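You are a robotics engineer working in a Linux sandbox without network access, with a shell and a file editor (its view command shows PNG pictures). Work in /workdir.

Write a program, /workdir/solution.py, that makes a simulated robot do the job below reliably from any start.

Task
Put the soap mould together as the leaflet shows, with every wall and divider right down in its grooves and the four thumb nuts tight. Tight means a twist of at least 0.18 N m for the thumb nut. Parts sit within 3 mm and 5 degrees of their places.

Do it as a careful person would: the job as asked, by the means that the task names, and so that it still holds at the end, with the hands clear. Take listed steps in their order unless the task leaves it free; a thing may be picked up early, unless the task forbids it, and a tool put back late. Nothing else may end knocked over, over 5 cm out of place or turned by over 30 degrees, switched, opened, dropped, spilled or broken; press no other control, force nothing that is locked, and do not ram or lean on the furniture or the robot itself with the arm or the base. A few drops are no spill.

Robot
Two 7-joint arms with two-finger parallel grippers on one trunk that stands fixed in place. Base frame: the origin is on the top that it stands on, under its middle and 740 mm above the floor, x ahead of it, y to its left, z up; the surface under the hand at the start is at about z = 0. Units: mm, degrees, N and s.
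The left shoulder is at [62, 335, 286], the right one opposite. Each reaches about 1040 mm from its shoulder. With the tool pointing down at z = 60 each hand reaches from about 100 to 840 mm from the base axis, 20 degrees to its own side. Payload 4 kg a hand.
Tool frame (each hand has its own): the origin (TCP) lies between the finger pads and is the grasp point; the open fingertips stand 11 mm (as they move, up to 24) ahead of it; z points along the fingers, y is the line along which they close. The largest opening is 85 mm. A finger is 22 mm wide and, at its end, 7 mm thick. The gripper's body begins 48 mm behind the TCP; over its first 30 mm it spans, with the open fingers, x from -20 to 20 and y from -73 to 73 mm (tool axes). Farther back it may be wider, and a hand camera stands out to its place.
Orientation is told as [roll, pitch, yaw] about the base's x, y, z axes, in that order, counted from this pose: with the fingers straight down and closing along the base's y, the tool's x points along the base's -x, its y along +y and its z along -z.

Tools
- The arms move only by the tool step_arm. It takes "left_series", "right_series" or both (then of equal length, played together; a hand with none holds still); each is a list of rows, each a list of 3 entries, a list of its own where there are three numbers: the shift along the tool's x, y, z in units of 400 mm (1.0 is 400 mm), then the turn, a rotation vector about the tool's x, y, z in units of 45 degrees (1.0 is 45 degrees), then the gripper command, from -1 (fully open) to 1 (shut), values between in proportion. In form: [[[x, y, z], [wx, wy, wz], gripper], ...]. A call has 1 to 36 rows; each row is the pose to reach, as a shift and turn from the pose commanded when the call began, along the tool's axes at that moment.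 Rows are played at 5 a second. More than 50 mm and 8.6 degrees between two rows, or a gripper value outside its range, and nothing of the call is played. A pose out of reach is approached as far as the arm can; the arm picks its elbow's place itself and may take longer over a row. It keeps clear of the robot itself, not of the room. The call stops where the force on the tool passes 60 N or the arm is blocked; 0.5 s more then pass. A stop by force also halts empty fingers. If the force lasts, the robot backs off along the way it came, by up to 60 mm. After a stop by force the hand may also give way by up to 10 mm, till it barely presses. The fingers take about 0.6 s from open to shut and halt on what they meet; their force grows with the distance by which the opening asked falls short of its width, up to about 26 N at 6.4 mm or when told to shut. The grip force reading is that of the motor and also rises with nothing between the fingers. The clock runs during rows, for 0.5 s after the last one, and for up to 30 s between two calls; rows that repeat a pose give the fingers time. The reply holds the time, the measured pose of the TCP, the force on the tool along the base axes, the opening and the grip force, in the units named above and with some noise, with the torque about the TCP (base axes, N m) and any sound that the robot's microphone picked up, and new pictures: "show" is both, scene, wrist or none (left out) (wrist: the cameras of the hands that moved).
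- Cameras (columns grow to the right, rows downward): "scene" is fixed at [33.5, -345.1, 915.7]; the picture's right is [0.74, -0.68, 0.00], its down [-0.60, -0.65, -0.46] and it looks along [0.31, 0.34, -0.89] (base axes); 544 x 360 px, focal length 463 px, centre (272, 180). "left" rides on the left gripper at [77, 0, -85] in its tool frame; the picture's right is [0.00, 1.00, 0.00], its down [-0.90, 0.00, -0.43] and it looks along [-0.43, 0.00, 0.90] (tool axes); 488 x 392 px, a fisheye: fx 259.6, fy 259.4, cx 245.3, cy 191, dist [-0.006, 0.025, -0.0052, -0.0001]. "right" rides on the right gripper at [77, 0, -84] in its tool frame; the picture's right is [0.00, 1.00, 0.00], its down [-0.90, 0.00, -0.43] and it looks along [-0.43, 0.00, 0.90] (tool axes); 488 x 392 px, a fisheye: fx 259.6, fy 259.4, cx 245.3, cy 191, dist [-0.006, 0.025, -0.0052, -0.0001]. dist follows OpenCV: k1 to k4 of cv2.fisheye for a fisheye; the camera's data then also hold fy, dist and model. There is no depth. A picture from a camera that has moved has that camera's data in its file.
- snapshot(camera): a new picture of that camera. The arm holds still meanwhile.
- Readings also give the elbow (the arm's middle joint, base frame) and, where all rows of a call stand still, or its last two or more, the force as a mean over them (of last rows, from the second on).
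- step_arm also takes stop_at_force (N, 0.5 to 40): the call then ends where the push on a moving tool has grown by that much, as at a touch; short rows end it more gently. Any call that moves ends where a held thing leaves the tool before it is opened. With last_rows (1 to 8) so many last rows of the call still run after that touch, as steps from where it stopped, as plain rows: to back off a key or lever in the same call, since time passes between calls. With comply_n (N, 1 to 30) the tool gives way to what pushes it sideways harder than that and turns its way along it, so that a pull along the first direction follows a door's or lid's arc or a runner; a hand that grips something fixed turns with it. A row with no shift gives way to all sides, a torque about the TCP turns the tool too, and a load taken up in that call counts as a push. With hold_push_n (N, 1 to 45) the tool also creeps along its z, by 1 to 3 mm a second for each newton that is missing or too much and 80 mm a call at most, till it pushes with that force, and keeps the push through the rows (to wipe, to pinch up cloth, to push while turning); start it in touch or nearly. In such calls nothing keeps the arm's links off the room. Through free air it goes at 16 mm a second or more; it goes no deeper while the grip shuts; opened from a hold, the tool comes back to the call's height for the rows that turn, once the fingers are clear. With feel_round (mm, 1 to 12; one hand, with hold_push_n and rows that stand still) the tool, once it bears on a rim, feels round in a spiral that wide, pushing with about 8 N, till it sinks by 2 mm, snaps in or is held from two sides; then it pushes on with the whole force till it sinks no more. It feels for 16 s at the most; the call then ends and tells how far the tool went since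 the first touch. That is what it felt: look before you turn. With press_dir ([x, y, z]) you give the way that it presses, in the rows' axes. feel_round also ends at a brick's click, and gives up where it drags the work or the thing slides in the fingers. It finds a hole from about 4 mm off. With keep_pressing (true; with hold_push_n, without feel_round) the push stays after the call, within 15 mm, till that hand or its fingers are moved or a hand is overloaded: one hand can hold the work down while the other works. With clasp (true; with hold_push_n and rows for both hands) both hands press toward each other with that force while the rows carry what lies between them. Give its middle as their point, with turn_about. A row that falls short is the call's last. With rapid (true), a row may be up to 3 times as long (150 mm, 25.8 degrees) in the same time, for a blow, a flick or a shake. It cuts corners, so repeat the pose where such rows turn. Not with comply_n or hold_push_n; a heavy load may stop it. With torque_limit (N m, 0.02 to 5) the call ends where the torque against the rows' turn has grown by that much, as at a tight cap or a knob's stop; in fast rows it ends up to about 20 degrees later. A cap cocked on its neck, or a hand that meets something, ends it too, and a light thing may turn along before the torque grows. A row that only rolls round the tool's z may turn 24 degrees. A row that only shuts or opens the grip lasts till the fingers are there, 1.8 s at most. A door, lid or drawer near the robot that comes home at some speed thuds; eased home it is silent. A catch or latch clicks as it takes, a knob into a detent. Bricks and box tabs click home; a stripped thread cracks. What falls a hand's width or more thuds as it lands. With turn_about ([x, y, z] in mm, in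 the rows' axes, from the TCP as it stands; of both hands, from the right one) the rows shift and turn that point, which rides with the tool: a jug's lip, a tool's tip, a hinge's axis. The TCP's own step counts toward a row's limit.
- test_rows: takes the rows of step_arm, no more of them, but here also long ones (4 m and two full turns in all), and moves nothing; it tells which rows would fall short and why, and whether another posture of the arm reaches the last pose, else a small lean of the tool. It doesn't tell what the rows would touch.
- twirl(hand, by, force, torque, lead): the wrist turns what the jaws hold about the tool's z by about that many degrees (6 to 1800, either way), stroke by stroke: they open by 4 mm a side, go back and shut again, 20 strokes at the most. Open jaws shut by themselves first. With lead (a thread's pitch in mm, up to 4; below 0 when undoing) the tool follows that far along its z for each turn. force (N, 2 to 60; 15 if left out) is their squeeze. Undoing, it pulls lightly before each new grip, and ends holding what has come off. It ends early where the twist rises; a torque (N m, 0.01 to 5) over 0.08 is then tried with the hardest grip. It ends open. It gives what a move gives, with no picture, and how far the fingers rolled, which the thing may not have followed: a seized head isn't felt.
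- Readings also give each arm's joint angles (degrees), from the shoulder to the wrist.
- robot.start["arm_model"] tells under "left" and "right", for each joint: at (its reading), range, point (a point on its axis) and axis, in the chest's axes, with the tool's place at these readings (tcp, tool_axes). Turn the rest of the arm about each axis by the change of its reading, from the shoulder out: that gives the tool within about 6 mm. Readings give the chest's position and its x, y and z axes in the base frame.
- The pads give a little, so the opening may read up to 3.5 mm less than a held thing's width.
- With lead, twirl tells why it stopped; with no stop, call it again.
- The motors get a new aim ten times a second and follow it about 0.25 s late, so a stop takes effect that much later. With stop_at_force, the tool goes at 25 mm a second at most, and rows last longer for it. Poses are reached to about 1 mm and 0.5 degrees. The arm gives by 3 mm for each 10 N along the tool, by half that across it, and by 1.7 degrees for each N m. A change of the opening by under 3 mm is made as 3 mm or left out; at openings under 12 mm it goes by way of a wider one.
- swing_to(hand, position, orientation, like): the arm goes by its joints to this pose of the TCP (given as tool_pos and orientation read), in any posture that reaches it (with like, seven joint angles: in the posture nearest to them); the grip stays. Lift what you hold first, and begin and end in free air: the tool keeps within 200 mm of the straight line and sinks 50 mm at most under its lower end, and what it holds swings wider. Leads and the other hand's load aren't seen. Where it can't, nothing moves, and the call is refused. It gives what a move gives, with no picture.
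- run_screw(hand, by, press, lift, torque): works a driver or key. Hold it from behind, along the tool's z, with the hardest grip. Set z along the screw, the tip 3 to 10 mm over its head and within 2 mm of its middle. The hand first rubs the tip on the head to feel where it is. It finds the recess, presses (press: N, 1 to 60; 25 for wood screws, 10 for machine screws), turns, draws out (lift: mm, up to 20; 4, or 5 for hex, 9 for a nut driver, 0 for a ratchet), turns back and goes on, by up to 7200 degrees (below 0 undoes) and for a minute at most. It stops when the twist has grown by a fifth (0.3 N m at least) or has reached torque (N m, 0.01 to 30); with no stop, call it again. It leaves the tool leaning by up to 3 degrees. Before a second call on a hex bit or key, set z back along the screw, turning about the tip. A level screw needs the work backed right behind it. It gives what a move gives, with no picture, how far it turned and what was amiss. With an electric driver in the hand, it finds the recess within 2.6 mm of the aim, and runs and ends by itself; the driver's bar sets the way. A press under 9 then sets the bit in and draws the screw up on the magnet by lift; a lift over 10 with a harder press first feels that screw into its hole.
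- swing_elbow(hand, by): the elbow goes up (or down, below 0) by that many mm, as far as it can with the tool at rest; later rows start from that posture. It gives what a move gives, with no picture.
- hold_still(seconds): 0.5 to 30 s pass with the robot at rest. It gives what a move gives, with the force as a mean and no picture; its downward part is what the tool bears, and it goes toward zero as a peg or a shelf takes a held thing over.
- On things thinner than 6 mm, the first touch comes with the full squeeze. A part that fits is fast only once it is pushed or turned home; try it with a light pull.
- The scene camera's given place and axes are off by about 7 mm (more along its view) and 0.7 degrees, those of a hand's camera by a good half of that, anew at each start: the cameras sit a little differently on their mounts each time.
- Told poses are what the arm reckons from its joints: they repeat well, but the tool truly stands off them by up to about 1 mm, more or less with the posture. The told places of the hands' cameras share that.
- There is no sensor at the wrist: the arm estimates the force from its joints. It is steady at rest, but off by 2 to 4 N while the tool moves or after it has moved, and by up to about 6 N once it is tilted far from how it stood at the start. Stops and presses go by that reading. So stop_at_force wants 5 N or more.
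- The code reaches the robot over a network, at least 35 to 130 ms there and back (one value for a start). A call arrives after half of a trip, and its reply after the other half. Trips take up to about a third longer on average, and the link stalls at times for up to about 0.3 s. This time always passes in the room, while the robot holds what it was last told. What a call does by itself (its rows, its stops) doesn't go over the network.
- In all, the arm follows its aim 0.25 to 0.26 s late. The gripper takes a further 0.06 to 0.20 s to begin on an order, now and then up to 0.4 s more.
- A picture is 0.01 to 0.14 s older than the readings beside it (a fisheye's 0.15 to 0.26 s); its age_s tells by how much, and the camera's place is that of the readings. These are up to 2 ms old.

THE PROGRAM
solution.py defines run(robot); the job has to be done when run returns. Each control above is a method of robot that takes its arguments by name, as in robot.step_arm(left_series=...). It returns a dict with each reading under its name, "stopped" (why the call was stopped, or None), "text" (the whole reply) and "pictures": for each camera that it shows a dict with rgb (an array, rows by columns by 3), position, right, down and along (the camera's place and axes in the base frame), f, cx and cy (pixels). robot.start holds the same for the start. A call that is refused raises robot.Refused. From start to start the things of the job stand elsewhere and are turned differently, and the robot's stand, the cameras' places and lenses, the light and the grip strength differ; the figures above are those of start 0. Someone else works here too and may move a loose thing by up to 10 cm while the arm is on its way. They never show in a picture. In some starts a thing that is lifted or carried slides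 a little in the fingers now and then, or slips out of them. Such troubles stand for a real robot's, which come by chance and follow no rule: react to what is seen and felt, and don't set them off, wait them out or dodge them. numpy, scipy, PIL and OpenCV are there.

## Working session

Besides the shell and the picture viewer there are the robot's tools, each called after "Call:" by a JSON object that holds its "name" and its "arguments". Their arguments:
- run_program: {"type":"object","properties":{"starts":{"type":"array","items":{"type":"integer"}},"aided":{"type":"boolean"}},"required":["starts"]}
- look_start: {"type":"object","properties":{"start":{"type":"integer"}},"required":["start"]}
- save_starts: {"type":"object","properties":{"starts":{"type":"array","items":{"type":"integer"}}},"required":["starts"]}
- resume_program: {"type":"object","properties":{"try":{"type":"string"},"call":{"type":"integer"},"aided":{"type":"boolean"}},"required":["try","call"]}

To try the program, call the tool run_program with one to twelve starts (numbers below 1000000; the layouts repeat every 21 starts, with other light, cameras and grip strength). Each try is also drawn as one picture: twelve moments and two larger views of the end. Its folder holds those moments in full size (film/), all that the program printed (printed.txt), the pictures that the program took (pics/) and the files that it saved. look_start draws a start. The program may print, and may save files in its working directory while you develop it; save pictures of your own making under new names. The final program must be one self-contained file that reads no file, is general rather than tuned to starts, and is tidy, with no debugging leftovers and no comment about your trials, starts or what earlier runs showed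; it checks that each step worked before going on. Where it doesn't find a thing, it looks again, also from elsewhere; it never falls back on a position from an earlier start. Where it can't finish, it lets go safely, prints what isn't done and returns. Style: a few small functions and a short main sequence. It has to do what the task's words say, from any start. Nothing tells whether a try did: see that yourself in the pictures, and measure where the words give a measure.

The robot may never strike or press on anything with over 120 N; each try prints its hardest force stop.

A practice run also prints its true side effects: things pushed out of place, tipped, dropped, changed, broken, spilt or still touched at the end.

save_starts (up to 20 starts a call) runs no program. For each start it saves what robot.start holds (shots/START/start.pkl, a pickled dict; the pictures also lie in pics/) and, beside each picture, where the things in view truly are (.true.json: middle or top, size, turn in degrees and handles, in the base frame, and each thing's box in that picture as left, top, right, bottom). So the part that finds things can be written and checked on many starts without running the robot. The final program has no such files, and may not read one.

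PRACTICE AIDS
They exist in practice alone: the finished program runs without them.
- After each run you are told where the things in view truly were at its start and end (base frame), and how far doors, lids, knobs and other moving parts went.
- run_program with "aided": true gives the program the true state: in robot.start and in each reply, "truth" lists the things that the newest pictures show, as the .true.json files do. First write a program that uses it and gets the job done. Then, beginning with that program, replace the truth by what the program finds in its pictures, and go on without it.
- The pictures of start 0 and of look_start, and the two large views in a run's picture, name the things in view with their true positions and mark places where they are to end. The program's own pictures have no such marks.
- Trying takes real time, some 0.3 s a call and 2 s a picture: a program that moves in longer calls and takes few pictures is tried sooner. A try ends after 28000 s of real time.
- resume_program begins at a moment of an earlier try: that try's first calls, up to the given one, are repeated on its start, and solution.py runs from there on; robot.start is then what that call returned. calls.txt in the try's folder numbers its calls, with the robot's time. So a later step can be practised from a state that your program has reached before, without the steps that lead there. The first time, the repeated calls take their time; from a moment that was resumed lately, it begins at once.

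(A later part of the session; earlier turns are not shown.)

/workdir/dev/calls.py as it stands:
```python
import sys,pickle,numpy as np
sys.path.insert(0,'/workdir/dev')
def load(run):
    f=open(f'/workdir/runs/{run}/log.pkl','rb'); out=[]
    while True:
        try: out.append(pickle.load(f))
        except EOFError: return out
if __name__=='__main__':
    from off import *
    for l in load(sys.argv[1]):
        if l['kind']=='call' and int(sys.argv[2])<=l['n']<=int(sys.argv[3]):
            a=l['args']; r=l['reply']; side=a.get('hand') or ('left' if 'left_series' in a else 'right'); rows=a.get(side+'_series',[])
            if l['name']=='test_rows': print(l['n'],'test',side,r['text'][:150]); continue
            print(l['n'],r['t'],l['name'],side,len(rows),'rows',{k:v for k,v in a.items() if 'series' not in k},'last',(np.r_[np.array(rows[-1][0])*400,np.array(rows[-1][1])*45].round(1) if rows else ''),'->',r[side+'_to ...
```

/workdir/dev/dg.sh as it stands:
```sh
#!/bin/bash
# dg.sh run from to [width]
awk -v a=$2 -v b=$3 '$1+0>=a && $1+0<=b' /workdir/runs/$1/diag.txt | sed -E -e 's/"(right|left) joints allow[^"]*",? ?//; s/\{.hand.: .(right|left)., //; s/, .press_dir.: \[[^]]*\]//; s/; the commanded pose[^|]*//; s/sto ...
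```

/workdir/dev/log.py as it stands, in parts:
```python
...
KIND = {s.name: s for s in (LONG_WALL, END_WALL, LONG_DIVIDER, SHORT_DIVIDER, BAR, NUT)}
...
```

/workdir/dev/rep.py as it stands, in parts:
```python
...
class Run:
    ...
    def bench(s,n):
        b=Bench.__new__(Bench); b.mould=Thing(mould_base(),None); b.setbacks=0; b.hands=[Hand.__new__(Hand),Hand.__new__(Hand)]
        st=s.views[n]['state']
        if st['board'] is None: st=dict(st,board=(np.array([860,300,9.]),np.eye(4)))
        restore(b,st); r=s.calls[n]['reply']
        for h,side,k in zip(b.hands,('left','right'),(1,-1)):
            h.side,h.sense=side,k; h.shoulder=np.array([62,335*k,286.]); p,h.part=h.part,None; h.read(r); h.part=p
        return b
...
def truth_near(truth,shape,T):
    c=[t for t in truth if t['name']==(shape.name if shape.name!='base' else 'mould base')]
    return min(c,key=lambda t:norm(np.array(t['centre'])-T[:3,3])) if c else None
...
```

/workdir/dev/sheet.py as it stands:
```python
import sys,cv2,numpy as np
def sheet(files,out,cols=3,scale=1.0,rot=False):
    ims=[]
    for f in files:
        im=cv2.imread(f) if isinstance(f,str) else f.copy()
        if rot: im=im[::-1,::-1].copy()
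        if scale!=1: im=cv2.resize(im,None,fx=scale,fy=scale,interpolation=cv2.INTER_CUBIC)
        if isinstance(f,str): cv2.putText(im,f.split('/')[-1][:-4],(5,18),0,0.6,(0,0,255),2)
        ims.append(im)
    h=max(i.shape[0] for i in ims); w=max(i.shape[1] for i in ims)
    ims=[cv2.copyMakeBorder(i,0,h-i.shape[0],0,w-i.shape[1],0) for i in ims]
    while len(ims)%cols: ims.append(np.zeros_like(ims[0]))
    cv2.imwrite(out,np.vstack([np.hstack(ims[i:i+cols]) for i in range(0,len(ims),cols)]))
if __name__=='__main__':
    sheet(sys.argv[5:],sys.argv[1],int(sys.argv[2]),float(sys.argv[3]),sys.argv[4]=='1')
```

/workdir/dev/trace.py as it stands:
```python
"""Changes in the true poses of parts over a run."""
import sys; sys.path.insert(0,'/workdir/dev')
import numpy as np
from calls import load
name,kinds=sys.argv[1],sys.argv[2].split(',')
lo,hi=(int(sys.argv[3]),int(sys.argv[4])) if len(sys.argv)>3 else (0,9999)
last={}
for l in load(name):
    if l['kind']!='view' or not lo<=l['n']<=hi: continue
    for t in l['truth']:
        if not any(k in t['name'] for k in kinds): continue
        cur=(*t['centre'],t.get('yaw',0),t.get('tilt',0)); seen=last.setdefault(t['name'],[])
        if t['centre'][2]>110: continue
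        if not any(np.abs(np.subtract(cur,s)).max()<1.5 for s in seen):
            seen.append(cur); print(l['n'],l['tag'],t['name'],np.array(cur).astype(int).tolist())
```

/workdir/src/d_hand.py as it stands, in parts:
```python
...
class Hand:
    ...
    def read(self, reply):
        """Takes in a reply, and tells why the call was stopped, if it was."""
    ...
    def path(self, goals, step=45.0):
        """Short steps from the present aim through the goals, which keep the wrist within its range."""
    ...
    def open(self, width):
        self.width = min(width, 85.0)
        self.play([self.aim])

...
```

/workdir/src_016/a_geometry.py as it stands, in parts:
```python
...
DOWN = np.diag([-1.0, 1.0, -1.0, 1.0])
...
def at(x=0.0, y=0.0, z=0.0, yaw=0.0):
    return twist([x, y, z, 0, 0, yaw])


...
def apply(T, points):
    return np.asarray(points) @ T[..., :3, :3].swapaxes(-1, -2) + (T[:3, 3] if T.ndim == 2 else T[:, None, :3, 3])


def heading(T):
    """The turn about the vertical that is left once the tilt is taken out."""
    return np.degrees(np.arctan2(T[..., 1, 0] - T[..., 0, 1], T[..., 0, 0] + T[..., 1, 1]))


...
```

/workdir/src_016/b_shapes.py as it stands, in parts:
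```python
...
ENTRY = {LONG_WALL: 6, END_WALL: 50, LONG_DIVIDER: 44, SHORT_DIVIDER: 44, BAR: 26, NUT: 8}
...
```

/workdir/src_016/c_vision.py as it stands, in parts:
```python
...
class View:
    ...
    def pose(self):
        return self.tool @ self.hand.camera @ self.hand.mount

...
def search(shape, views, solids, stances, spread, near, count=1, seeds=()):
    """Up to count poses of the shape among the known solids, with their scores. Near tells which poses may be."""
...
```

```bash
cd /workdir && dev/dg.sh 017_start2 52 130 180; python3 dev/trace.py 017_start2 "long wall" 40 130; python3 dev/calls.py 017_start2 59 66 | cut -c1-170
```

```text
 53 126.6 put left [-71. 0. 19. -90. 0.] roll 50
 55 130.3 mould [55] q 1.00 moved [-0. 0.4 -0.1] T[ 0.1 -0.6 -0. ] dyaw -0 tilt 0
 55 130.3 -> refine long wall [55] q 0.92 moved [-0. -0.7 0.8 -0. -0. 0.1] T[ 1. -1. -0.8] dyaw -0 tilt 0
 57 132.5 mould [57] q 0.86 moved [ 0.4 -0.2 -0.1] T[-0.3 -0.5 -0. ] dyaw 0 tilt 0
 57 132.5 -> refine long wall [57] q 0.91 moved [-0. 0. 0.7 -0. -0. -0. ] T[ 0.5 -0.4 -0.7] dyaw 0 tilt 0
 61 142.4 left {'stop_at_force': 7} pos [340.1, 141.5, 66.0] F [-0.5, 0.6, -2.9] w 13.9 | r4 TOUCH
 62 143.9 left {'stop_at_force': 12} pos [339.4, 140.0, 63.8] F [-1.0, -0.5, -3.0] w 13.9 | r5 TOUCH
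 62 143.9 -> work_in 1.3
 62 143.9 let go at [-71.5 -0.5 20.3 -90. 0.2] F [-1.0, -0.5, -3.0] w 13.9
 64 145.6 misfit
 68 149.6 mould [66, 68] q 0.91 moved [-0.3 0.2 0. ] T[-0. -0.6 -0. ] dyaw -0 tilt 0
 68 149.6 -> refine long wall [66, 68] q 0.94 moved [-0.8 -0.3 3.9 0. 1.3 -0.1] T[ 0.3 -0.4 -0.9] dyaw 0 tilt 1
 68 149.6 -> misfit [-0.8 -0.3 3.9 0. 1.3 -0.1]
 68 149.6 press_down
 71 155.3 left {'stop_at_force': 14} pos [339.6, 223.0, 100.2] F [-2.0, 1.9, -1.4] w 0.0 | r10 TOUCH
 74 160.5 left {'stop_at_force': 14} pos [338.5, 58.8, 96.0] F [-0.3, 0.3, -0.3] w 0.0 | r9 TOUCH
 77 165.6 left {'stop_at_force': 14} pos [338.6, 222.9, 99.9] F [-0.6, 1.6, -0.9] w 0.0 | r10 TOUCH
 81 171.7 -> press_down False
 81 171.7 misfit
 85 176.3 mould [83, 85] q 0.86 moved [ 0.1 -0. 0. ] T[-0.1 -0.6 -0. ] dyaw -0 tilt 0
 85 176.3 -> refine long wall [83, 85] q 0.89 moved [-0.8 -0.3 4. -0. 1.4 -0.1] T[ 0.2 -0.4 -1. ] dyaw 0 tilt 1
 85 176.3 -> misfit [-0.8 -0.3 4. -0. 1.4 -0.1]
 85 176.3 press_down
 88 182.0 left {'stop_at_force': 14} pos [339.9, 222.9, 99.9] F [-1.8, 0.5, -0.4] w 0.0 | r10 TOUCH
 91 187.4 left {'stop_at_force': 14} pos [338.9, 58.5, 95.9] F [-0.5, 1.3, -0.9] w 0.0 | r9 TOUCH
 94 192.5 left {'stop_at_force': 14} pos [339.2, 222.1, 99.8] F [-1.0, 1.6, -1.0] w 0.0 | r10 TOUCH
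 97 198.0 left {'stop_at_force': 14} pos [338.9, 59.2, 95.8] F [-0.4, -0.4, -1.2] w 0.0 | r10 TOUCH
 98 198.9 -> press_down False
 98 198.9 misfit
 102 203.6 mould [100, 102] q 0.88 moved [ 0.2 -0.1 -0. ] T[-0.3 -0.5 -0. ] dyaw -0 tilt 0
 102 203.6 -> refine long wall [100, 102] q 0.85 moved [-0.8 -0.4 4.5 0. 1.3 -0.1] T[ 0.1 -0.2 -1.5] dyaw 0 tilt 1
 102 203.6 -> misfit [-0.8 -0.4 4.5 0. 1.3 -0.1]
 102 203.6 MISHAP in install the long wall is not right down
 103 205.3 install long wall 2 setbacks 1
 103 205.3 pick long wall [338.9 141.2 50.5 -90.1 1.3] fallen
 104 205.3 -> choose_pick left grip [ 0. 0. 16.8 0. 0. 180. ] roll 49 tilt 1
 108 209.5 -> refine long wall [106, 108] q 0.96 moved [ 0. 0.4 -0.4 0.8 0. 0.1] T[-0.3 -0.2 -1.1] dyaw 0 tilt 1
 108 209.5 -> relocate [339.3 141.2 50.1 -90. 1.6] T[-0.3 -0.2 -1.1] dyaw 0 tilt 1 notches 106 other -76
 109 209.5 -> choose_pick left grip [ 0. 0. 16.8 0. 0. 180. ] roll 49 tilt 2
 112 216.0 -> grasp width 13.9 off [-0.5 0. 0.1 0. -0.1 -0. ]
 115 218.1 put left [-71. 0. 19. -90. 0.] roll 50
 117 219.8 mould [117] q 0.99 moved [ 0.2 -0.2 0.1] T[-0.4 -0.3 -0. ] dyaw -0 tilt 0
 117 219.8 -> refine long wall [117] q 0.94 moved [-0. -0.4 -0.2 -0. -0. 0. ] T[ 0.6 -0.6 -0.7] dyaw -0 tilt 0
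 119 222.0 mould [119] q 0.84 moved [-0.2 0.3 -0.1] T[-0.2 -0.6 -0. ] dyaw 0 tilt 0
 119 222.0 -> refine long wall [119] q 0.89 moved [-0. -0. -0.4 -0. -0. 0. ] T[ 0.1 -0.3 -0.4] dyaw -0 tilt 1
 123 231.8 left {'stop_at_force': 7} pos [339.9, 141.9, 66.8] F [-0.6, -0.1, -2.9] w 13.9 | r3 TOUCH
 124 233.3 left {'stop_at_force': 12} pos [339.4, 141.0, 66.1] F [-0.8, 0.9, -4.1] w 13.9 | r5 TOUCH
 125 244.6 left {'hold_push_n': 8, 'feel_round': 3} pos [337.9, 141.5, 59.4] F [-0.8, 2.3, -1.8] w 13.9 | r3 it sank and bears again, or is held from two sides| ['the left tool wen
 125 244.6 -> work_in -3.3
 125 244.6 let go at [-72.5 -0.1 15.7 -89.7 1.8] F [-0.8, 2.3, -1.8] w 13.9
 127 246.3 misfit
41 calibrate long wall [383, 357, 34, -177, 0]
41 calibrate long wall [380, 316, 34, 0, 0]
57 put long wall [340, 140, 77, -90, 0]
66 misfit long wall [339, 141, 49, -90, 1]
129 misfit long wall [339, 140, 46, -90, 0]
59 137.1 step_arm left 14 rows {'stop_at_force': 7} last [-1.6  0.  27.   0.  -0.  -0. ] -> [340.2, 141.1, 70.7] [0.1, 3.1, 89.8] w 13.9 F [-1.4, 0.0, 0.8] ["left joints 
60 141.0 step_arm left 17 rows {'stop_at_force': 15} last [ 0.3  0.1  6.6  0.  -3.2 -0. ] -> [339.6, 142.1, 68.4] [-0.2, 0.3, 90.0] w 13.9 F [-2.2, 3.8, 9.6] ["left joint
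61 142.4 step_arm left 5 rows {'stop_at_force': 7} last [ 0.4 -0.1  8.8 -0.1 -0.1  0. ] -> [340.1, 141.5, 66.0] [-0.1, 0.4, 90.0] w 13.9 F [-0.5, 0.6, -2.9] ["left joints
62 143.9 step_arm left 5 rows {'stop_at_force': 12} last [ 0.9  0.2  9.5 -0.1 -0.4  0.1] -> [339.4, 140.0, 63.8] [-0.1, -0.2, 89.9] w 13.9 F [-1.0, -0.5, -3.0] ["left joi
63 144.9 step_arm left 1 rows {} last [ 0. -0.  0.  0.  0.  0.] -> [339.9, 140.8, 64.0] [-0.1, -0.2, 89.9] w 26.4 F [0.1, -1.8, -2.1] ["left joints allow a turn about the
64 145.6 step_arm left 1 rows {} last [ -0.2  -0.1 -45.   -0.    0.   -0. ] -> [340.7, 140.5, 109.4] [-0.3, -0.1, 89.9] w 26.4 F [-0.1, 1.6, -4.6] ["left joints allow a t
65 146.9 step_arm left 4 rows {} last [ -0.4  44.8 -38.6  -0.2   0.2   0. ] -> [295.1, 140.9, 147.8] [0.3, 0.0, 89.5] w 26.4 F [-2.9, -0.7, -2.9] ["left joints allow a tu
66 147.7 step_arm left 1 rows {'show': 'wrist'} last [ 0.  0.  0. -0.  0. -0.] -> [295.3, 140.9, 148.1] [0.3, 0.1, 89.5] w 26.4 F [-2.6, -0.9, -3.0] ["left joints allow a
```

```bash
cd /workdir && dev/dg.sh 017_start18 52 72 180; python3 dev/trace.py 017_start18 "long wall" 40 130; python3 dev/calls.py 017_start18 57 65 | cut -c1-170; dev/dg.sh 017_start18 230 320 180
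```

```text
 54 134.9 put left [-71. 0. 19. -90. 0.] roll 31
 56 139.3 mould [56] q 1.00 moved [ 0.4 0.5 -0.1] T[-0.3 -0.9 0. ] dyaw -0 tilt 0
 56 139.3 -> refine long wall [56] q 0.93 moved [-0. -0.1 1.1 -0. -0. 0.2] T[-0.4 -0.2 -1.1] dyaw 0 tilt 0
 58 141.7 mould [58] q 0.89 moved [-0.3 -0. -0. ] T[-0. -0.9 -0. ] dyaw -0 tilt 0
 58 141.7 -> refine long wall [58] q 0.50 moved [-0. 0. 3.8 0. -0. 0.2] T[ 0.3 -0.1 -3.6] dyaw -0 tilt 0
 62 152.1 left {'stop_at_force': 7} pos [239.3, 137.6, 65.3] F [0.8, -1.3, -1.3] w 14.0 | r5 TOUCH
 63 153.8 -> work_in -2.1
 63 153.8 let go at [-70.8 0.2 16.9 -90.1 0.3] F [0.7, 0.3, 8.4] w 14.0
 65 156.3 misfit
 69 161.0 mould [67, 69] q 0.86 moved [0.1 0.2 0.1] T[-0.1 -1.1 -0. ] dyaw -0 tilt 0
 69 161.0 -> refine long wall [67, 69] q 0.87 moved [-0.3 -0.9 3.9 0. 1.4 -0.2] T[ 0.8 -0.2 -0.9] dyaw -0 tilt 2
 69 161.0 -> misfit [-0.3 -0.9 3.9 0. 1.4 -0.2]
 69 161.0 press_down
 72 167.1 left {'stop_at_force': 14} pos [239.2, 218.6, 100.8] F [0.2, -1.3, 0.4] w 0.0 | r9 TOUCH
40 calibrate long wall [280, 370, 34, 0, 0]
40 calibrate long wall [280, 316, 34, 0, 0]
58 put long wall [240, 141, 77, -90, 0]
67 misfit long wall [239, 141, 49, -90, 2]
130 misfit long wall [240, 140, 46, -90, 0]
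57 140.8 step_arm left 3 rows {} last [10.5 -0.3 80.2  0.1 -0.1  0.4] -> [239.7, 138.1, 93.6] [0.1, -7.7, 90.0] w 14.0 F [0.9, -0.8, -1.7] ["left joints allow a turn abou
58 141.7 step_arm left 1 rows {'show': 'wrist'} last [-0. -0.  0. -0. -0. -0.] -> [239.8, 137.9, 93.7] [0.1, -7.8, 90.0] w 14.0 F [0.8, -0.8, -1.7] ["left joints allow a 
59 143.1 step_arm left 2 rows {} last [-1.1  0.5 -4.1  0.1  3.2  0.2] -> [239.7, 138.4, 98.6] [-0.2, -5.1, 89.6] w 14.0 F [1.1, -2.1, -2.4] ["left joints allow a turn abo
60 146.5 step_arm left 14 rows {'stop_at_force': 7} last [ 2.3  0.2 27.1 -0.1  0.1 -0. ] -> [239.2, 137.6, 71.0] [0.1, -5.0, 89.6] w 14.0 F [0.2, -1.9, 0.5] ["left joints
61 150.5 step_arm left 17 rows {'stop_at_force': 15} last [ 1.1  0.   6.4  0.  -3.2 -0. ] -> [240.1, 137.2, 68.5] [-0.6, -7.6, 90.0] w 14.0 F [1.8, -0.3, 10.2] ["left joi
62 152.1 step_arm left 5 rows {'stop_at_force': 7} last [ 1.1  0.3  8.8 -0.2 -0.1  0.1] -> [239.3, 137.6, 65.3] [-0.3, -7.7, 90.0] w 14.0 F [0.8, -1.3, -1.3] ["left joint
63 153.8 step_arm left 5 rows {'stop_at_force': 12} last [ 1.2  0.2  8.3 -0.3 -0.2  0.3] -> [239.4, 137.7, 60.8] [0.3, -8.0, 89.6] w 14.0 F [0.7, 0.3, 8.4] ["left joints 
64 155.4 step_arm left 1 rows {} last [ 0.  0. -0.  0.  0.  0.] -> [239.4, 137.8, 60.8] [0.3, -8.0, 89.7] w 26.5 F [0.3, -2.1, -0.7] ["left joints allow a turn about the 
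65 156.3 step_arm left 1 rows {} last [ -6.2   0.1 -44.6   0.    0.    0. ] -> [239.2, 137.3, 101.8] [0.2, -7.9, 89.6] w 26.5 F [1.9, -1.8, 0.0] ["left joints allow a tur
 230 429.8 left {'stop_at_force': 7} pos [311.0, 138.0, 70.2] F [0.5, -0.9, 0.6] w 4.1 | r23 TOUCH
 230 429.8 -> work_in 0.2
 230 429.8 let go at [ 0.5 -0.4 21.2 90. 0.2] F [0.5, -0.9, 0.6] w 4.1
 232 431.7 misfit
 236 436.2 mould [234, 236] q 0.85 moved [-0.1 0.2 0. ] T[-0.3 -1.3 -0. ] dyaw -0 tilt 0
 236 436.2 -> refine long divider [234, 236] q 0.89 moved [-0.3 -0.8 0.3 0. 0.2 -0. ] T[-0. -1. -0.3] dyaw -0 tilt 0
 236 436.2 -> misfit [-0.3 -0.8 0.3 0. 0.2 -0. ]
 236 436.2 install short divider 3 setbacks 0
 236 436.2 pick short divider [249.1 480.9 30. 0.3 0. ] 
 236 436.2 MISHAP in choose_pick no hand can get at the short divider
 237 438.5 install short divider 3 setbacks 1
 237 438.5 look_around short divider [249.1 480.9 30. 0.3 0. ]
 245 448.3 -> search short divider [239, 241] [ 250.6 482. 30. -179.9 0. ] 0.27 cpu 2.2
 245 448.3 pick short divider [ 250.6 482. 30. -179.9 0. ] 
 245 448.3 MISHAP in choose_pick no hand can get at the short divider
 245 448.3 install short divider 3 setbacks 2
 245 448.3 look_around short divider [ 250.6 482. 30. -179.9 0. ]
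 253 459.2 -> search short divider [247, 249] [ 250.7 482.4 30. -180. 0. ] 0.31 cpu 2.1
 253 459.2 pick short divider [ 250.7 482.4 30. -180. 0. ] 
 253 459.2 MISHAP in choose_pick no hand can get at the short divider
 253 459.2 install short divider 3 setbacks 3
 253 459.2 look_around short divider [ 250.7 482.4 30. -180. 0. ]
 261 470.0 -> search short divider [255, 257] [250.8 482.4 30. 179.3 0. ] 0.24 cpu 2.0
 261 470.0 pick short divider [250.8 482.4 30. 179.3 0. ] 
 261 470.0 MISHAP in choose_pick no hand can get at the short divider
 261 470.0 install short divider 3 setbacks 4
 261 470.0 look_around short divider [250.8 482.4 30. 179.3 0. ]
 269 480.6 -> search short divider [263, 265] [250.6 481.8 30. 179.4 0. ] 0.43 cpu 2.2
 269 480.6 pick short divider [250.6 481.8 30. 179.4 0. ] 
 269 480.6 MISHAP in choose_pick no hand can get at the short divider
 269 480.6 install short divider 3 setbacks 5
 269 480.6 look_around short divider [250.6 481.8 30. 179.4 0. ]
 277 491.4 -> search short divider [271, 273] [250.8 482. 30. -0.1 0. ] 0.32 cpu 2.3
 277 491.4 pick short divider [ 246.9 479.4 30. -179.6 0. ] 
 277 491.4 MISHAP in choose_pick no hand can get at the short divider
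 277 491.4 install short divider 3 setbacks 6
 277 491.4 look_around short divider [ 246.9 479.4 30. -179.6 0. ]
 285 502.3 -> search short divider [279, 281] [ 247.9 478.5 30. -179.6 0. ] 0.34 cpu 2.1
 285 502.3 pick short divider [ 247.9 478.5 30. -179.6 0. ] 
 285 502.3 MISHAP in choose_pick no hand can get at the short divider
 285 502.3 install short divider 3 setbacks 7
 285 502.3 look_around short divider [ 247.9 478.5 30. -179.6 0. ]
 293 513.1 -> search short divider [287, 289] [253.4 478.4 30. 0.2 0. ] 0.40 cpu 2.3
 293 513.1 pick short divider [250.8 482. 30. -0.1 0. ] 
 293 513.1 MISHAP in choose_pick no hand can get at the short divider
 293 513.1 install short divider 3 setbacks 8
 293 513.1 look_around short divider [250.8 482. 30. -0.1 0. ]
 301 523.8 -> search short divider [295, 297] [444.4 108.6 30. 111.9 0. ] -1.37 cpu 2.0
 301 523.8 -> search short divider [295, 297] [369.5 392.4 2. 133.2 90. ] -1.00 cpu 1.7
 301 523.8 survey
```

```bash
cd /workdir && dev/dg.sh 017_start18 0 42 220 | tail -16; dev/dg.sh 017_start18 300 345 180; cat dev/rep.py
```

```text
 2 8.6 survey
 24 41.8 -> search base [5, 7] [ 310.1 144.1 27. -179.6 0. ] 0.44 cpu 3.6
 24 41.8 calibrate right
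 32 62.4 -> calibrate [310.2 140.2 27. -0.2 0. ] T[-0.2 -0.2 0. ] dyaw 0 tilt 0
 32 62.4 calibrate left
 34 74.6 swing_to right 'position': [380.0, -460.0, 280.0], 'orientation': [0, 0, 180], 'like': [0, 10, 0, 105, 0, 70, 20]} pos [379.7, -460.0, 279.5] F [-0.9, -1.2, -0.8] w 85.3 | None 
 42 87.7 -> calibrate [309.9 140.4 27. 0.3 0. ] T[ 0.1 -0.4 0. ] dyaw -0 tilt 0
 42 87.7 -> search long wall [5, 7] [280.3 370.7 34. 0.2 0. ] 0.42 [281.1 316.7 34. 0. 0. ] 0.41 cpu 4.7
 42 87.7 -> search end wall [5, 7] [ 358.9 -149.7 34. 0.1 0. ] 0.55 [ 200.8 -149.6 34. -179.9 0. ] 0.24 cpu 5.1
 42 87.7 -> search long divider [5, 7] [ 279.1 425.8 30. -179.9 0. ] 0.41 cpu 2.5
 42 87.7 -> search short divider [5, 7] [249.1 480.9 30. 0.3 0. ] 0.56 [ 246.9 479.4 30. -179.6 0. ] 0.61 [ 354.5 -205. 30. -0.3 0. ] 0.52 cpu 7.0
 42 87.7 -> search clamp bar [5, 7] [ 259.6 -311.7 25. 0.2 0. ] 0.61 [ 260.4 -257.2 25. -0.2 0. ] 0.61 cpu 4.7
 42 87.7 -> search thumb nut [5, 7] [122.5 120.7 11.7 -82.3 17.5] 0.75 [156.4 180.2 18.3 -45.4 0.4] 0.53 [ 120.9 232.4 11.5 -143. 39.2] 0.54 [155.5 50.5 18. -90.8 3.1] 0.43 cpu 10.8
 42 87.7 -> take_stock board [303.6 858.2 9. ] [284.2 100.2 4.5 1.2 0. ] mounts [-0.3 0.2 0.8 0.2 0.4 0.4] [ 2.2 5.7 -0.4 -0.4 0.4 0.1] rss 174 cpu 40.5
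 42 87.7 install long wall 2 setbacks 0
 42 87.7 pick long wall [280.3 370.7 34. 0.2 0. ] 
 301 523.8 -> search short divider [295, 297] [444.4 108.6 30. 111.9 0. ] -1.37 cpu 2.0
 301 523.8 -> search short divider [295, 297] [369.5 392.4 2. 133.2 90. ] -1.00 cpu 1.7
 301 523.8 survey
 322 558.6 -> search short divider [303, 305] [ 206.5 -204.2 30. 179.6 0. ] 0.53 cpu 4.4
 322 558.6 pick short divider [ 206.5 -204.2 30. 179.6 0. ] 
 323 558.6 -> choose_pick right grip [-23.6 0. 12.1 0. -16. 0. ] roll 42 tilt 16
 327 567.9 -> refine short divider [325, 327] q 0.84 moved [-0.7 0.9 0. -0. -0. 0.1] T[-1.2 0.1 -0. ] dyaw 0 tilt 0
 327 567.9 -> relocate [ 207.2 -205.1 30. 179.7 0. ] T[-1.2 0.1 -0. ] dyaw 0 tilt 0
 330 572.9 -> choose_pick left grip [17. 0. 13. 0. 0. 0.] roll 102 tilt 0
 334 581.4 -> refine short divider [332, 334] q 0.89 moved [-0.7 0.6 0. -0. 0. 0.5] T[-0.5 -0.5 -0. ] dyaw -0 tilt 0
 334 581.4 -> relocate [ 206.5 -204.5 30. 0.2 0. ] T[-0.5 -0.5 -0. ] dyaw -0 tilt 0
 335 581.4 -> choose_pick left grip [-17. 0. 13. 0. 0. 0.] roll 98 tilt 0
 339 586.9 -> refine short divider [337, 339] q 0.85 moved [-0.2 -0. 0. -0. -0. -0. ] T[-0.2 -0.5 -0. ] dyaw -0 tilt 0
 339 586.9 -> relocate [ 206.2 -204.5 30. 0.2 0. ] T[-0.2 -0.5 -0. ] dyaw -0 tilt 0
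 340 586.9 -> choose_pick left grip [17. 0. 13. 0. 0. 0.] roll 101 tilt 0
 344 592.4 -> refine short divider [342, 344] q 0.90 moved [ 0.2 -0.1 0. -0. 0. 0. ] T[-0.5 -0.4 -0. ] dyaw -0 tilt 0
 344 592.4 -> relocate [ 206.5 -204.6 30. 0.2 0. ] T[-0.5 -0.4 -0. ] dyaw -0 tilt 0
 345 592.4 -> choose_pick left grip [17. 0. 13. 0. 0. 0.] roll 101 tilt 0
"""Loads a logged run for offline work."""
import sys,pickle,time,glob,types
sys.path.insert(0,'/workdir/dev')
for f in sorted(glob.glob('/workdir/src/[a-z]_*.py')): exec(compile(open(f).read(),f,'exec'))
_src=open('/workdir/dev/log.py').read(); exec(_src[:_src.index('class Proxy')])
from sheet import sheet
from calls import load
class Run:
    def __init__(s,name):
        s.name=name; s.log=load(name); s.views={l['n']:l for l in s.log if l['kind']=='view'}; s.calls={l['n']:l for l in s.log if l['kind']=='call'}
    def bench(s,n):
        b=Bench.__new__(Bench); b.mould=Thing(mould_base(),None); b.setbacks=0; b.hands=[Hand.__new__(Hand),Hand.__new__(Hand)]
        st=s.views[n]['state']
        if st['board'] is None: st=dict(st,board=(np.array([860,300,9.]),np.eye(4)))
        restore(b,st); r=s.calls[n]['reply']
        for h,side,k in zip(b.hands,('left','right'),(1,-1)):
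            h.side,h.sense=side,k; h.shoulder=np.array([62,335*k,286.]); p,h.part=h.part,None; h.read(r); h.part=p
        return b
    def view(s,n,b=None):
        l=s.views[n]; b=b or s.bench(n); h=b.hands[l['side']=='right']; h.opening=l['opening']
        pic=dict(l['pic']); pic['rgb']=cv2.imdecode(pic['rgb'],1); v=View(pic,h); v.n=n; v.truth=l['truth']; v.tag=l['tag']; return v
def truth_near(truth,shape,T):
    c=[t for t in truth if t['name']==(shape.name if shape.name!='base' else 'mould base')]
    return min(c,key=lambda t:norm(np.array(t['centre'])-T[:3,3])) if c else None
def draw(v,items,scale=1,solids=(),crop=None):
    im=cv2.resize(v.rgb[...,::-1],None,fx=scale,fy=scale,interpolation=cv2.INTER_CUBIC); P=[]
    for s,T in items:
        m=match(s,T,v,1.5,solids); p=v.project(apply(T,m[0])); P+=list(p)
        for q,f,n,st in zip(p,m[1],m[2],m[4]):
            cv2.circle(im,tuple(np.int32((q+.5)*scale)),1 if scale>1 else 0,(0,255,0) if abs((q-f)@n)<.8 and st>.5 else (0,0,255),-1)
    if crop:
        c=np.int32(np.mean(P,0)*scale); h=crop*scale//2; c=np.clip(c,h,np.array(im.shape[1::-1])-h); im=im[c[1]-h:c[1]+h,c[0]-h:c[0]+h].copy()
    cv2.putText(im,str(v.n),(5,18),0,0.6,(0,0,255),2)
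    return im
```

```bash
cd /workdir && dev/dg.sh 017_start18 700 788 260 | grep -v "mould \[" | sed -E "s/'lead': 1.0, 'torque': 0.3\}//"
```

```text
 701 1860.8 twirl right 'by': 120,  pos [402.8, 37.3, 109.3] F [-0.4, -2.1, -1.7] w 41.3 | None | ['fingers rolled: 120.0', 'strokes: 2']
 704 1880.4 twirl right 'by': 600,  pos [402.7, 36.8, 108.0] F [-0.4, -3.1, -0.8] w 40.0 | the twist at the wrist rose to the torque asked for | ['fingers rolled: 48.0', 'strokes: 2']
 707 1891.9 twirl right 'by': 120,  pos [401.6, 37.1, 107.8] F [0.4, -4.2, -0.6] w 40.0 | None | ['fingers rolled: 120.0', 'strokes: 2']
 710 1927.5 twirl right 'by': 600,  pos [403.0, 36.9, 107.7] F [-0.3, -2.6, -1.0] w 40.0 | the twist at the wrist rose to the torque asked for | ['fingers rolled: 221.0', 'strokes: 4']
 713 1939.1 twirl right 'by': 120,  pos [402.1, 36.4, 107.6] F [-1.6, -2.0, 1.1] w 40.5 | None | ['fingers rolled: 120.0', 'strokes: 2']
 716 1974.1 twirl right 'by': 600,  pos [402.7, 36.6, 107.8] F [0.2, -1.6, 0.0] w 40.0 | the twist at the wrist rose to the torque asked for | ['fingers rolled: 220.0', 'strokes: 4']
 719 1985.1 twirl right 'by': 120,  pos [403.2, 36.7, 107.2] F [-0.2, -1.8, -0.7] w 39.7 | None | ['fingers rolled: 120.0', 'strokes: 2']
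 722 2020.1 twirl right 'by': 600,  pos [403.7, 36.6, 107.2] F [-0.5, -1.8, -0.1] w 39.2 | the twist at the wrist rose to the torque asked for | ['fingers rolled: 220.0', 'strokes: 4']
 725 2038.9 twirl right 'by': 120,  pos [402.7, 37.3, 107.1] F [0.3, -1.9, 0.3] w 39.7 | None | ['fingers rolled: 120.0', 'strokes: 3']
 728 2044.6 misfit
 732 2049.0 -> refine thumb nut [730, 732] q 0.92 moved [ 0.2 0.5 -5. -0.1 0.7 -0. ] T[-0.2 -0.8 -1. ] dyaw 0 tilt 0
 732 2049.0 -> misfit [ 0.2 0.5 -5. -0.1 0.7 -0. ]
 732 2049.0 MISHAP in tighten the thumb nut is not tight
 732 2049.0 tighten [ 94. -104. 70. -105. 0.]
 733 2049.0 misfit
 737 2053.8 -> refine thumb nut [735, 737] q 0.90 moved [ 0.3 0.3 -5.6 -0.4 0.6 0. ] T[-0.1 -0.9 -0.4] dyaw 0 tilt 0
 737 2053.8 -> misfit [ 0.3 0.3 -5.6 -0.4 0.6 0. ]
 739 2088.8 twirl right 'by': 600,  pos [403.1, 36.6, 108.0] F [-0.8, -2.2, -0.2] w 39.2 | the twist at the wrist rose to the torque asked for | ['fingers rolled: 221.0', 'strokes: 4']
 742 2100.6 twirl right 'by': 120,  pos [402.5, 37.4, 107.7] F [-0.8, -1.3, -1.2] w 39.7 | None | ['fingers rolled: 120.0', 'strokes: 2']
 745 2117.0 twirl right 'by': 600,  pos [403.0, 36.9, 107.9] F [-0.4, -1.0, -0.5] w 39.2 | the twist at the wrist rose to the torque asked for | ['fingers rolled: 1.0', 'strokes: 2']
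 748 2135.0 twirl right 'by': 120,  pos [402.4, 36.8, 107.7] F [-0.8, -4.4, 0.3] w 39.7 | None | ['fingers rolled: 120.0', 'strokes: 3']
 751 2167.3 twirl right 'by': 600,  pos [402.2, 36.3, 107.6] F [-0.2, -1.3, -0.1] w 39.2 | the twist at the wrist rose to the torque asked for | ['fingers rolled: 220.0', 'strokes: 4']
 754 2181.9 twirl right 'by': 120,  pos [402.6, 36.5, 107.6] F [-0.8, -1.2, -0.7] w 39.2 | the twist at the wrist rose to the torque asked for | ['fingers rolled: 1.0', 'strokes: 2']
 757 2184.8 misfit
 761 2189.2 -> refine thumb nut [759, 761] q 0.92 moved [ 0.4 0.2 -6. -0. 0.1 0. ] T[-0.7 -0.5 0. ] dyaw 0 tilt 0
 761 2189.2 -> misfit [ 0.4 0.2 -6. -0. 0.1 0. ]
 761 2189.2 tighten [ -94. -104. 70. 150. 0.]
 762 2189.2 misfit
 766 2194.8 -> refine thumb nut [764, 766] q 0.89 moved [ 0.1 -0.1 -3.7 0.5 -1.1 0. ] T[-0.7 -0.5 -1.3] dyaw 0 tilt 0
 766 2194.8 -> misfit [ 0.1 -0.1 -3.7 0.5 -1.1 0. ]
 768 2232.0 twirl right 'by': 600,  pos [214.4, 38.2, 110.5] F [-0.6, -0.7, -0.7] w 42.4 | it turns too hard, or the strokes slip, at about 0.20 N m | ['fingers rolled: 350.0', 'strokes: 4']
 771 2250.4 twirl right 'by': 600,  pos [214.3, 38.0, 110.6] F [0.2, -2.0, 0.3] w 40.5 | the twist at the wrist rose to the torque asked for | ['fingers rolled: 11.0', 'strokes: 2']
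 774 2269.1 twirl right 'by': 120,  pos [214.7, 37.8, 110.1] F [0.0, -0.6, 0.0] w 42.4 | None | ['fingers rolled: 120.0', 'strokes: 3']
 777 2319.9 twirl right 'by': 600,  pos [213.3, 38.6, 110.9] F [0.4, -1.5, 0.4] w 41.6 | the twist at the wrist rose to the torque asked for | ['fingers rolled: 266.0', 'strokes: 6']
 780 2339.1 twirl right 'by': 120,  pos [213.5, 38.3, 110.4] F [0.3, -1.8, 0.5] w 41.6 | the twist at the wrist rose to the torque asked for | ['fingers rolled: 54.0', 'strokes: 2']
 783 2343.5 misfit
 787 2347.8 -> refine thumb nut [785, 787] q 0.86 moved [ 0.1 0.4 -6.3 -0. -1.3 -0. ] T[ 0.1 -0.4 0.3] dyaw 0 tilt 0
 787 2347.8 -> misfit [ 0.1 0.4 -6.3 -0. -1.3 -0. ]
 788 2352.6 END cpu 130 rss 174
```

```bash
cd /workdir && dev/dg.sh 017_start6 118 170 180;  python3 dev/trace.py 017_start6 "end wall" 100 175; python3 dev/trace.py 017_start6 "long wall" 100 175
```

```text
 120 236.3 mould [118, 120] q 0.92 moved [ 0.1 -0.1 -0. ] T[0.8 0.3 0. ] dyaw 0 tilt 0
 120 236.3 -> refine end wall [118, 120] q 0.92 moved [-0.1 -0.3 0.9 -0. -0.5 -0.2] T[ 0.1 0.1 -0.9] dyaw 0 tilt 0
 120 236.3 -> misfit [-0.1 -0.3 0.9 -0. -0.5 -0.2]
 120 236.3 install end wall 1 setbacks 0
 120 236.3 pick end wall [ 458.2 -149.9 34. 0.2 0. ] 
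 121 236.3 -> choose_pick left grip [ 0. 0. 16.9 0. 0. 180. ] roll -56 tilt 0
 125 243.9 -> refine end wall [123, 125] q 0.91 moved [-0.3 -0.2 -0. 0. -0. -0.3] T[0.1 0.1 0. ] dyaw 0 tilt 0
 125 243.9 -> relocate [ 457.9 -150.1 34. -0.1 0. ] T[0.1 0.1 0. ] dyaw 0 tilt 0 notches 30 other -18
 126 243.9 -> choose_pick left grip [ 0. 0. 16.9 0. 0. 180. ] roll -56 tilt 0
 129 250.7 -> grasp width 12.0 off [0.3 0. 0.1 0. 0. 0. ]
 132 253.5 put left [ 0. -104. 19. 0. 0.] roll -47
 134 256.3 mould [134] q 0.98 moved [-0.2 1. -0. ] T[ 1. -0.7 -0. ] dyaw 0 tilt 0
 134 256.3 -> refine end wall [134] q 0.84 moved [-0. -0.8 0.8 0. 0. -0.2] T[-0. 0. -0.5] dyaw 1 tilt 0
 136 258.5 mould [136] q 0.90 moved [ 0.2 -0.1 0. ] T[ 0.8 -0.5 -0. ] dyaw 0 tilt 0
 136 258.5 -> refine end wall [136] q 0.84 moved [ 0. 0.1 0.8 0. 0. -0. ] T[ 0.1 -0.1 -0.8] dyaw 0 tilt 0
 140 273.2 left {'stop_at_force': 7} pos [403.9, 42.6, 62.8] F [-2.4, 0.1, 1.3] w 12.0 | r25 TOUCH
 140 273.2 -> work_in 0.0
 140 273.2 let go at [ 0.1 -104.7 19. 0. 0.1] F [-2.4, 0.1, 1.3] w 12.0
 142 275.1 misfit
 146 279.6 mould [144, 146] q 0.86 moved [ 0.4 -0.1 0. ] T[ 0.4 -0.4 -0. ] dyaw 0 tilt 0
 146 279.6 -> refine end wall [144, 146] q 0.87 moved [-3.2 -0.3 1.3 0. 1.8 0.1] T[ 3.3 -0.1 -1.3] dyaw 0 tilt 0
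 146 279.6 -> misfit [-3.2 -0.3 1.3 0. 1.8 0.1]
 146 279.6 MISHAP in install the end wall is not in its place
 147 281.4 install end wall 1 setbacks 1
 147 281.4 pick end wall [400.7 42.1 47.3 2. 1.8] fallen
 148 281.4 -> choose_pick left grip [ 0. 0. 16.9 0. 0. 180. ] roll -47 tilt 2
 152 286.0 -> refine end wall [150, 152] q 0.81 moved [ 2. 0.1 -0.9 0.8 -2.6 -0.3] T[ 1.3 -0.3 -0.4] dyaw 0 tilt 0
 152 286.0 -> relocate [404.5 42. 46. 1.7 0. ] T[-0.5 -0. -0. ] dyaw 0 tilt 0 notches 10 other -35
 153 286.0 -> choose_pick left grip [ 0. 0. 16.9 0. 0. 180. ] roll -47 tilt 0
 156 292.7 -> grasp width 12.0 off [0.2 0. 0.3 0. 0.3 0. ]
 159 295.5 put left [ 0. -104. 19. 0. 0.] roll -47
 161 297.5 mould [161] q 0.98 moved [-0.2 -0.3 0.1] T[ 0.6 -0.1 -0. ] dyaw 0 tilt 0
 161 297.5 -> refine end wall [161] q 0.65 moved [-0. -0.8 0.8 -0. 0. 0. ] T[-0.8 0.4 -0.8] dyaw -0 tilt 0
 163 299.6 mould [163] q 0.85 moved [ 0.2 0.4 -0. ] T[ 0.4 -0.5 -0. ] dyaw 0 tilt 0
 163 299.6 -> refine end wall [163] q 0.59 moved [ 0. 0. 0.6 -0. 0. -0.1] T[-0.7 -0.4 -0.8] dyaw 0 tilt 0
 167 314.5 left {'stop_at_force': 7} pos [404.5, 42.9, 62.6] F [0.1, -0.8, 3.5] w 12.0 | r26 TOUCH
 167 314.5 -> work_in 0.0
 167 314.5 let go at [ 0.2 -104.4 19. 0. 0.3] F [0.1, -0.8, 3.5] w 12.0
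 169 316.4 misfit
107 put end wall [458, -150, 34, 0, 0]
118 misfit end wall [397, 250, 46, -178, 0]
144 misfit end wall [404, 42, 46, 2, 0]
107 put long wall [472, 149, 46, 92, 0]
107 put long wall [330, 143, 46, -88, 0]
```

```bash
cd /workdir && cat > dev/nuts.py <<'EOF'
import sys,glob,re,numpy as np
sys.path.insert(0,'/workdir/dev')
from calls import load
for d in sorted(glob.glob(f'/workdir/runs/{sys.argv[1]}_start*')):
    L=load(d.split('/')[-1]); seq={}; truth=[]; last=None
    for l in L:
        if l['kind']=='view':
            for t in l['truth']:
                if t['name']=='thumb nut' and t['centre'][2]>85 and t['centre'][2]<100:
                    k=next((k for k in seq if np.hypot(k[0]-t['centre'][0],k[1]-t['centre'][1])<20),None)
                    if k is not None and seq[k] and not (isinstance(seq[k][-1],tuple) and abs((seq[k][-1][0]-t['yaw']+180)%360-180)<2): seq[k].append((round(t['yaw']),round(t['centre'][2])))
        if l['kind']=='call' and l['name']=='twirl':
            r=l['reply']; p=r[l['args']['hand']+'_tool_pos']
            k=next((k for k in seq if np.hypot(k[0]-p[0],k[1]-p[1])<20),(round(p[0]),round(p[1])))
            s=str(r['stopped']); seq.setdefault(k,[]).append('%s%d%s'%(l['args']['hand'][0],r['fingers rolled'],'T' if 'asked' in s else '' if s=='None' else 'S' if 'slip' in s else '?'))
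    print(d.split('/')[-1])
    for k,v in seq.items(): print('   ',' '.join(x if isinstance(x,str) else '[%d z%d]'%x for x in v))
EOF
python3 dev/nuts.py 017; python3 dev/nuts.py 016
```

```text
017_start18
    l600 l600 l600 [82 z92] r350S r11T r120 r266T r54T [38 z91]
    r600 r600 r600 [-124 z92] r452T r120 r48T r120 r221T r120 r220T r120 r220T r120 [174 z91] r221T r120 r1T r120 r220T r1T [171 z91]
    r600 r600 r600 [52 z92] r393T r11T [9 z91]
    l600 l600 l600 [-41 z92] l478T l2T [180 z91]
017_start2
    l600 l600 l600 [-112 z92] l370T l11T [-113 z91]
    l600 l600 l600 [-67 z92] l520T l11T [165 z91]
    r600 r600 r600 [-67 z92] l383T l1T [-119 z91]
    l600 l600 l600 [-21 z92] l440S l56T l12T [168 z91]
017_start20
    r600 r600 r600 [-97 z92] r422S r22T r29T [156 z91]
    r600 r600 r600 [-9 z92] r350T r1T [-10 z91]
    r600 r600 r600 [175 z92] r343T r22T [173 z91]
    l600 l600 l600 [-41 z92] l406S l2T l12T [170 z91]
017_start34
    r600 r600 r600 [-112 z92] l240T l21T [10 z91]
    r600 r600 r600 [-98 z92] l365T l12T [-97 z91]
    r600 r600 r600 [-113 z92] l450T l2T [108 z91]
    l600 l600 l600 [-23 z92] l448T l1T [178 z91]
017_start4
    r600 r600 r600 [-81 z92] r365T r60T [-114 z91]
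    r600 r600 r600 [-7 z92] r432T r2T [-145 z91]
    r600 r600 r600 [-82 z92] r380T r21T [-95 z91]
    l600 l600 l600 [-7 z92] l403T l12T [-69 z91] [-66 z91]
017_start6
    r600 r600 r600 [10 z92] l389T l120 l22T l21T [15 z91]
    r600 r600 r600 [175 z92] l454T l22T [68 z91]
    r600 r600 r600 [-108 z92] l346T l12T [-127 z91]
    l600 l600 l600 [-51 z92] l494T l22T [160 z91]
016_start0
    r600 r600 r600 [98 z92] l442T l12T [-10 z91]
    r600 r600 r600 [-82 z92] l395T l2T [-98 z91]
    r600 r600 r600 [-67 z92] l383T l2T [-118 z91]
    l600 l600 l600 [10 z92] l448S l12T l11T [-147 z91]
016_start1
    r600 r600 r600 [-82 z92] l356T l1T [-100 z91]
    r600 r600 r600 [81 z92] l477T l1T [-52 z91]
    r600 r600 r600 [-113 z92] l345T l1T [-116 z91]
    l600 l600 l600 [-53 z92] l494T l2T [-178 z91]
016_start3
    r600 r600 r600 [8 z92] r325T r2T [-5 z91]
    r600 r600 r600 [38 z92] r342T r1T [40 z91]
    r600 r600 r600 [-171 z92] l449T l2T [56 z91]
    l600 l600 l600 [-123 z92] l456T l21T [96 z91]
016_start7
    r600 r600 r600 [128 z92] l369T l21T [105 z91]
    r600 r600 r600 [-97 z92] l365T l1T [-122 z91]
    r600 r600 r600 [171 z92] l332T l1T [152 z91]
    l600 l600 l600 [-66 z92] l423T l11T [168 z91]
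```

```bash
cd /workdir && grep -h "strokes slip" runs/01[4-7]*/diag.txt | sed -E 's/.*at about ([0-9.]+).*/\1/' | tr '\n' ' '; cat > /tmp/dip.py <<'EOF'
import sys,glob,re
sys.path.insert(0,'/workdir/dev')
from rep import *
np.set_printoptions(precision=1,suppress=True)
for d in sorted(glob.glob('/workdir/runs/01[67]_start*')):
    name=d.split('/')[-1]; R=Run(name); diag=open(d+'/diag.txt').read().split('\n')
    for i,l in enumerate(diag):
        if m:=re.search(r'install (\w+ \w+) \d',l): kind=m[1]
        if ' put ' in l and 'MISHAP' not in l and kind in sys.argv[1].split(','):
            n=int(l.split()[0]); side=l.split('put ')[1].split()[0]; seat=np.array(re.search(r'\[([^\]]*)\]',l)[1].split(),float); seat=at(*seat[:4])
            vs=[k for k in R.views if k>n]; st=R.views[vs[2]]['state']; grip=st['hands'][side=='right']['grip']; home=st['mould']@seat
            s=KIND[kind]; out=[]
            for c in range(vs[1]+1,vs[1]+5):
                r=R.calls[c]['reply']; T=at(*r[side+'_tool_pos']); T[:3,:3]=Rotation.from_euler('xyz',r[side+'_orientation'],degrees=True).as_matrix()@DOWN[:3,:3]
                P=apply(inv(home)@T@inv(grip),[[s.size[0]/2,0,0-s.size[2]/2],[-s.size[0]/2,0,-s.size[2]/2]])-[[s.size[0]/2,0,-s.size[2]/2],[-s.size[0]/2,0,-s.size[2]/2]]
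                if c==vs[1]+1: o=np.argsort(P[:,2])
                P=P[o]; out.append('y %4.1f %4.1f z %4.1f'%(P[0,1],P[1,1],P[0,2]-ENTRY[s])+' Fz %4.1f'%r[side+'_ft_force'][2])
            # truth
            t=truth_near(R.views[vs[1]]['truth'],s,R.bench(vs[1]).hands[side=='right'].pose@inv(grip))
            print(name[:3]+name[9:],side[0],int(seat[0,3]),int(seat[1,3]),' | '.join(out[:3]),'gy %.1f gyaw %.1f'%(grip[1,3],(heading(grip@DOWN)+90)%180-90), 'MISS' if float(out[2].split()[4])>-3 else '')
EOF
python3 /tmp/dip.py "long wall"
```

```text
0.27 0.20 0.21 0.24 0.29 0160 l -71 0 y  0.1  0.5 z 22.1 Fz -3.1 | y -0.0  0.4 z  0.5 Fz  0.9 | y -0.0 -0.0 z -0.4 Fz  1.4 gy 0.8 gyaw -0.1 MISS
0160 l 71 0 y -0.5  0.2 z 22.4 Fz -1.9 | y -0.1  0.6 z -5.2 Fz -1.0 | y  0.4  0.2 z -4.9 Fz -1.1 gy 0.8 gyaw 0.1 
0161 l -71 0 y  0.1  0.4 z 22.2 Fz -2.1 | y -0.2  0.1 z -4.2 Fz  0.2 | y  0.1  0.0 z -5.3 Fz -0.6 gy 0.4 gyaw 0.3 
0161 l 71 0 y -0.2 -0.0 z 22.7 Fz -1.5 | y -0.1 -0.4 z -3.0 Fz  1.2 | y  0.3 -0.4 z -3.2 Fz  5.0 gy 0.3 gyaw 0.5 
0163 l -71 0 y -0.0 -0.5 z 22.3 Fz -1.1 | y  0.7 -0.2 z -2.5 Fz  2.5 | y -0.1 -0.0 z -5.4 Fz -0.5 gy 0.5 gyaw 0.2 
0163 l 71 0 y -0.1 -0.5 z 21.7 Fz  0.0 | y -0.1 -0.9 z -3.4 Fz -0.2 | y -0.6 -0.2 z -3.1 Fz  1.3 gy 0.3 gyaw 0.2 
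0167 l -71 0 y -0.1 -0.0 z 22.6 Fz -3.8 | y  0.4  0.5 z -5.6 Fz -0.6 | y  0.4 -0.0 z -4.6 Fz -1.7 gy 0.5 gyaw 0.0 
0167 l 71 0 y  0.4 -0.9 z 22.2 Fz -2.2 | y  0.1 -1.1 z -4.7 Fz -0.8 | y -0.2  0.3 z -4.7 Fz -0.5 gy -0.1 gyaw 0.0 
01718 l -71 0 y  1.1  0.4 z 23.6 Fz -2.4 | y  0.3 -0.3 z -4.2 Fz  0.5 | y  1.0  1.8 z -1.1 Fz 10.2 gy 0.1 gyaw -0.4 MISS
01718 l -71 0 y -0.7 -0.7 z 21.3 Fz -2.9 | y -0.2 -0.2 z -5.4 Fz -0.9 | y -0.4 -0.0 z -2.6 Fz  5.6 gy 0.1 gyaw -0.3 MISS
01718 l 71 0 y  0.2 -0.7 z 21.6 Fz -1.0 | y -0.5  0.7 z -4.5 Fz  0.4 | y  0.1  0.1 z -5.7 Fz -1.2 gy 0.3 gyaw 0.2 
0172 l -71 0 y  0.2 -0.1 z 21.9 Fz -2.2 | y  0.3  0.0 z -4.4 Fz  0.8 | y -0.5  0.1 z -0.7 Fz  9.6 gy 0.7 gyaw -0.1 MISS
0172 l -71 0 y  0.0  0.2 z 22.5 Fz -3.4 | y  0.4  0.6 z -5.2 Fz -1.6 | y -0.1  0.5 z  0.9 Fz 10.8 gy 0.4 gyaw -0.0 MISS
0172 l 71 0 y -0.3  0.4 z 21.9 Fz -4.5 | y  0.1  0.8 z -4.8 Fz -2.2 | y  0.4 -0.2 z -5.2 Fz -1.6 gy -0.6 gyaw 0.0 
01720 l -71 0 y -1.2 -0.8 z 21.8 Fz -0.9 | y -0.2 -0.2 z -4.6 Fz -1.5 | y  0.3  0.1 z -5.6 Fz  0.0 gy 0.5 gyaw -0.0 
01720 l 71 0 y  0.1  0.2 z 21.3 Fz -1.8 | y -0.0  0.1 z -5.5 Fz -0.8 | y -0.2  0.3 z -4.3 Fz -0.4 gy 0.6 gyaw 0.2 
01734 l -71 0 y  0.9  0.2 z 21.8 Fz -0.9 | y  1.1  0.4 z -2.8 Fz  1.9 | y -0.3 -0.1 z -4.3 Fz  0.6 gy 0.5 gyaw 0.2 
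01734 l 71 0 y -0.1 -0.5 z 22.4 Fz -0.4 | y  0.6  0.2 z -5.3 Fz  0.3 | y  1.0  0.6 z -4.3 Fz -0.6 gy -0.0 gyaw 0.1 
0174 l -71 0 y -0.2  0.1 z 21.5 Fz -1.0 | y  0.0  0.3 z -5.2 Fz -4.0 | y -0.1 -0.2 z -4.5 Fz -1.0 gy 0.4 gyaw 0.2 
0174 l 71 0 y  0.2 -0.1 z 21.6 Fz -2.8 | y -0.1 -0.8 z -4.1 Fz -2.9 | y -0.3 -0.6 z -4.4 Fz -4.2 gy 0.2 gyaw 0.2 
0176 l -71 0 y  0.1  0.4 z 21.9 Fz -0.1 | y  0.3  0.6 z -3.6 Fz  2.3 | y  0.3 -0.2 z -4.8 Fz  0.4 gy 0.8 gyaw 0.2 
0176 l 71 0 y -0.3  0.2 z 21.6 Fz  0.1 | y -0.6 -0.2 z -5.3 Fz  0.4 | y -0.3 -0.3 z -4.1 Fz -0.8 gy 0.8 gyaw 0.2 
```

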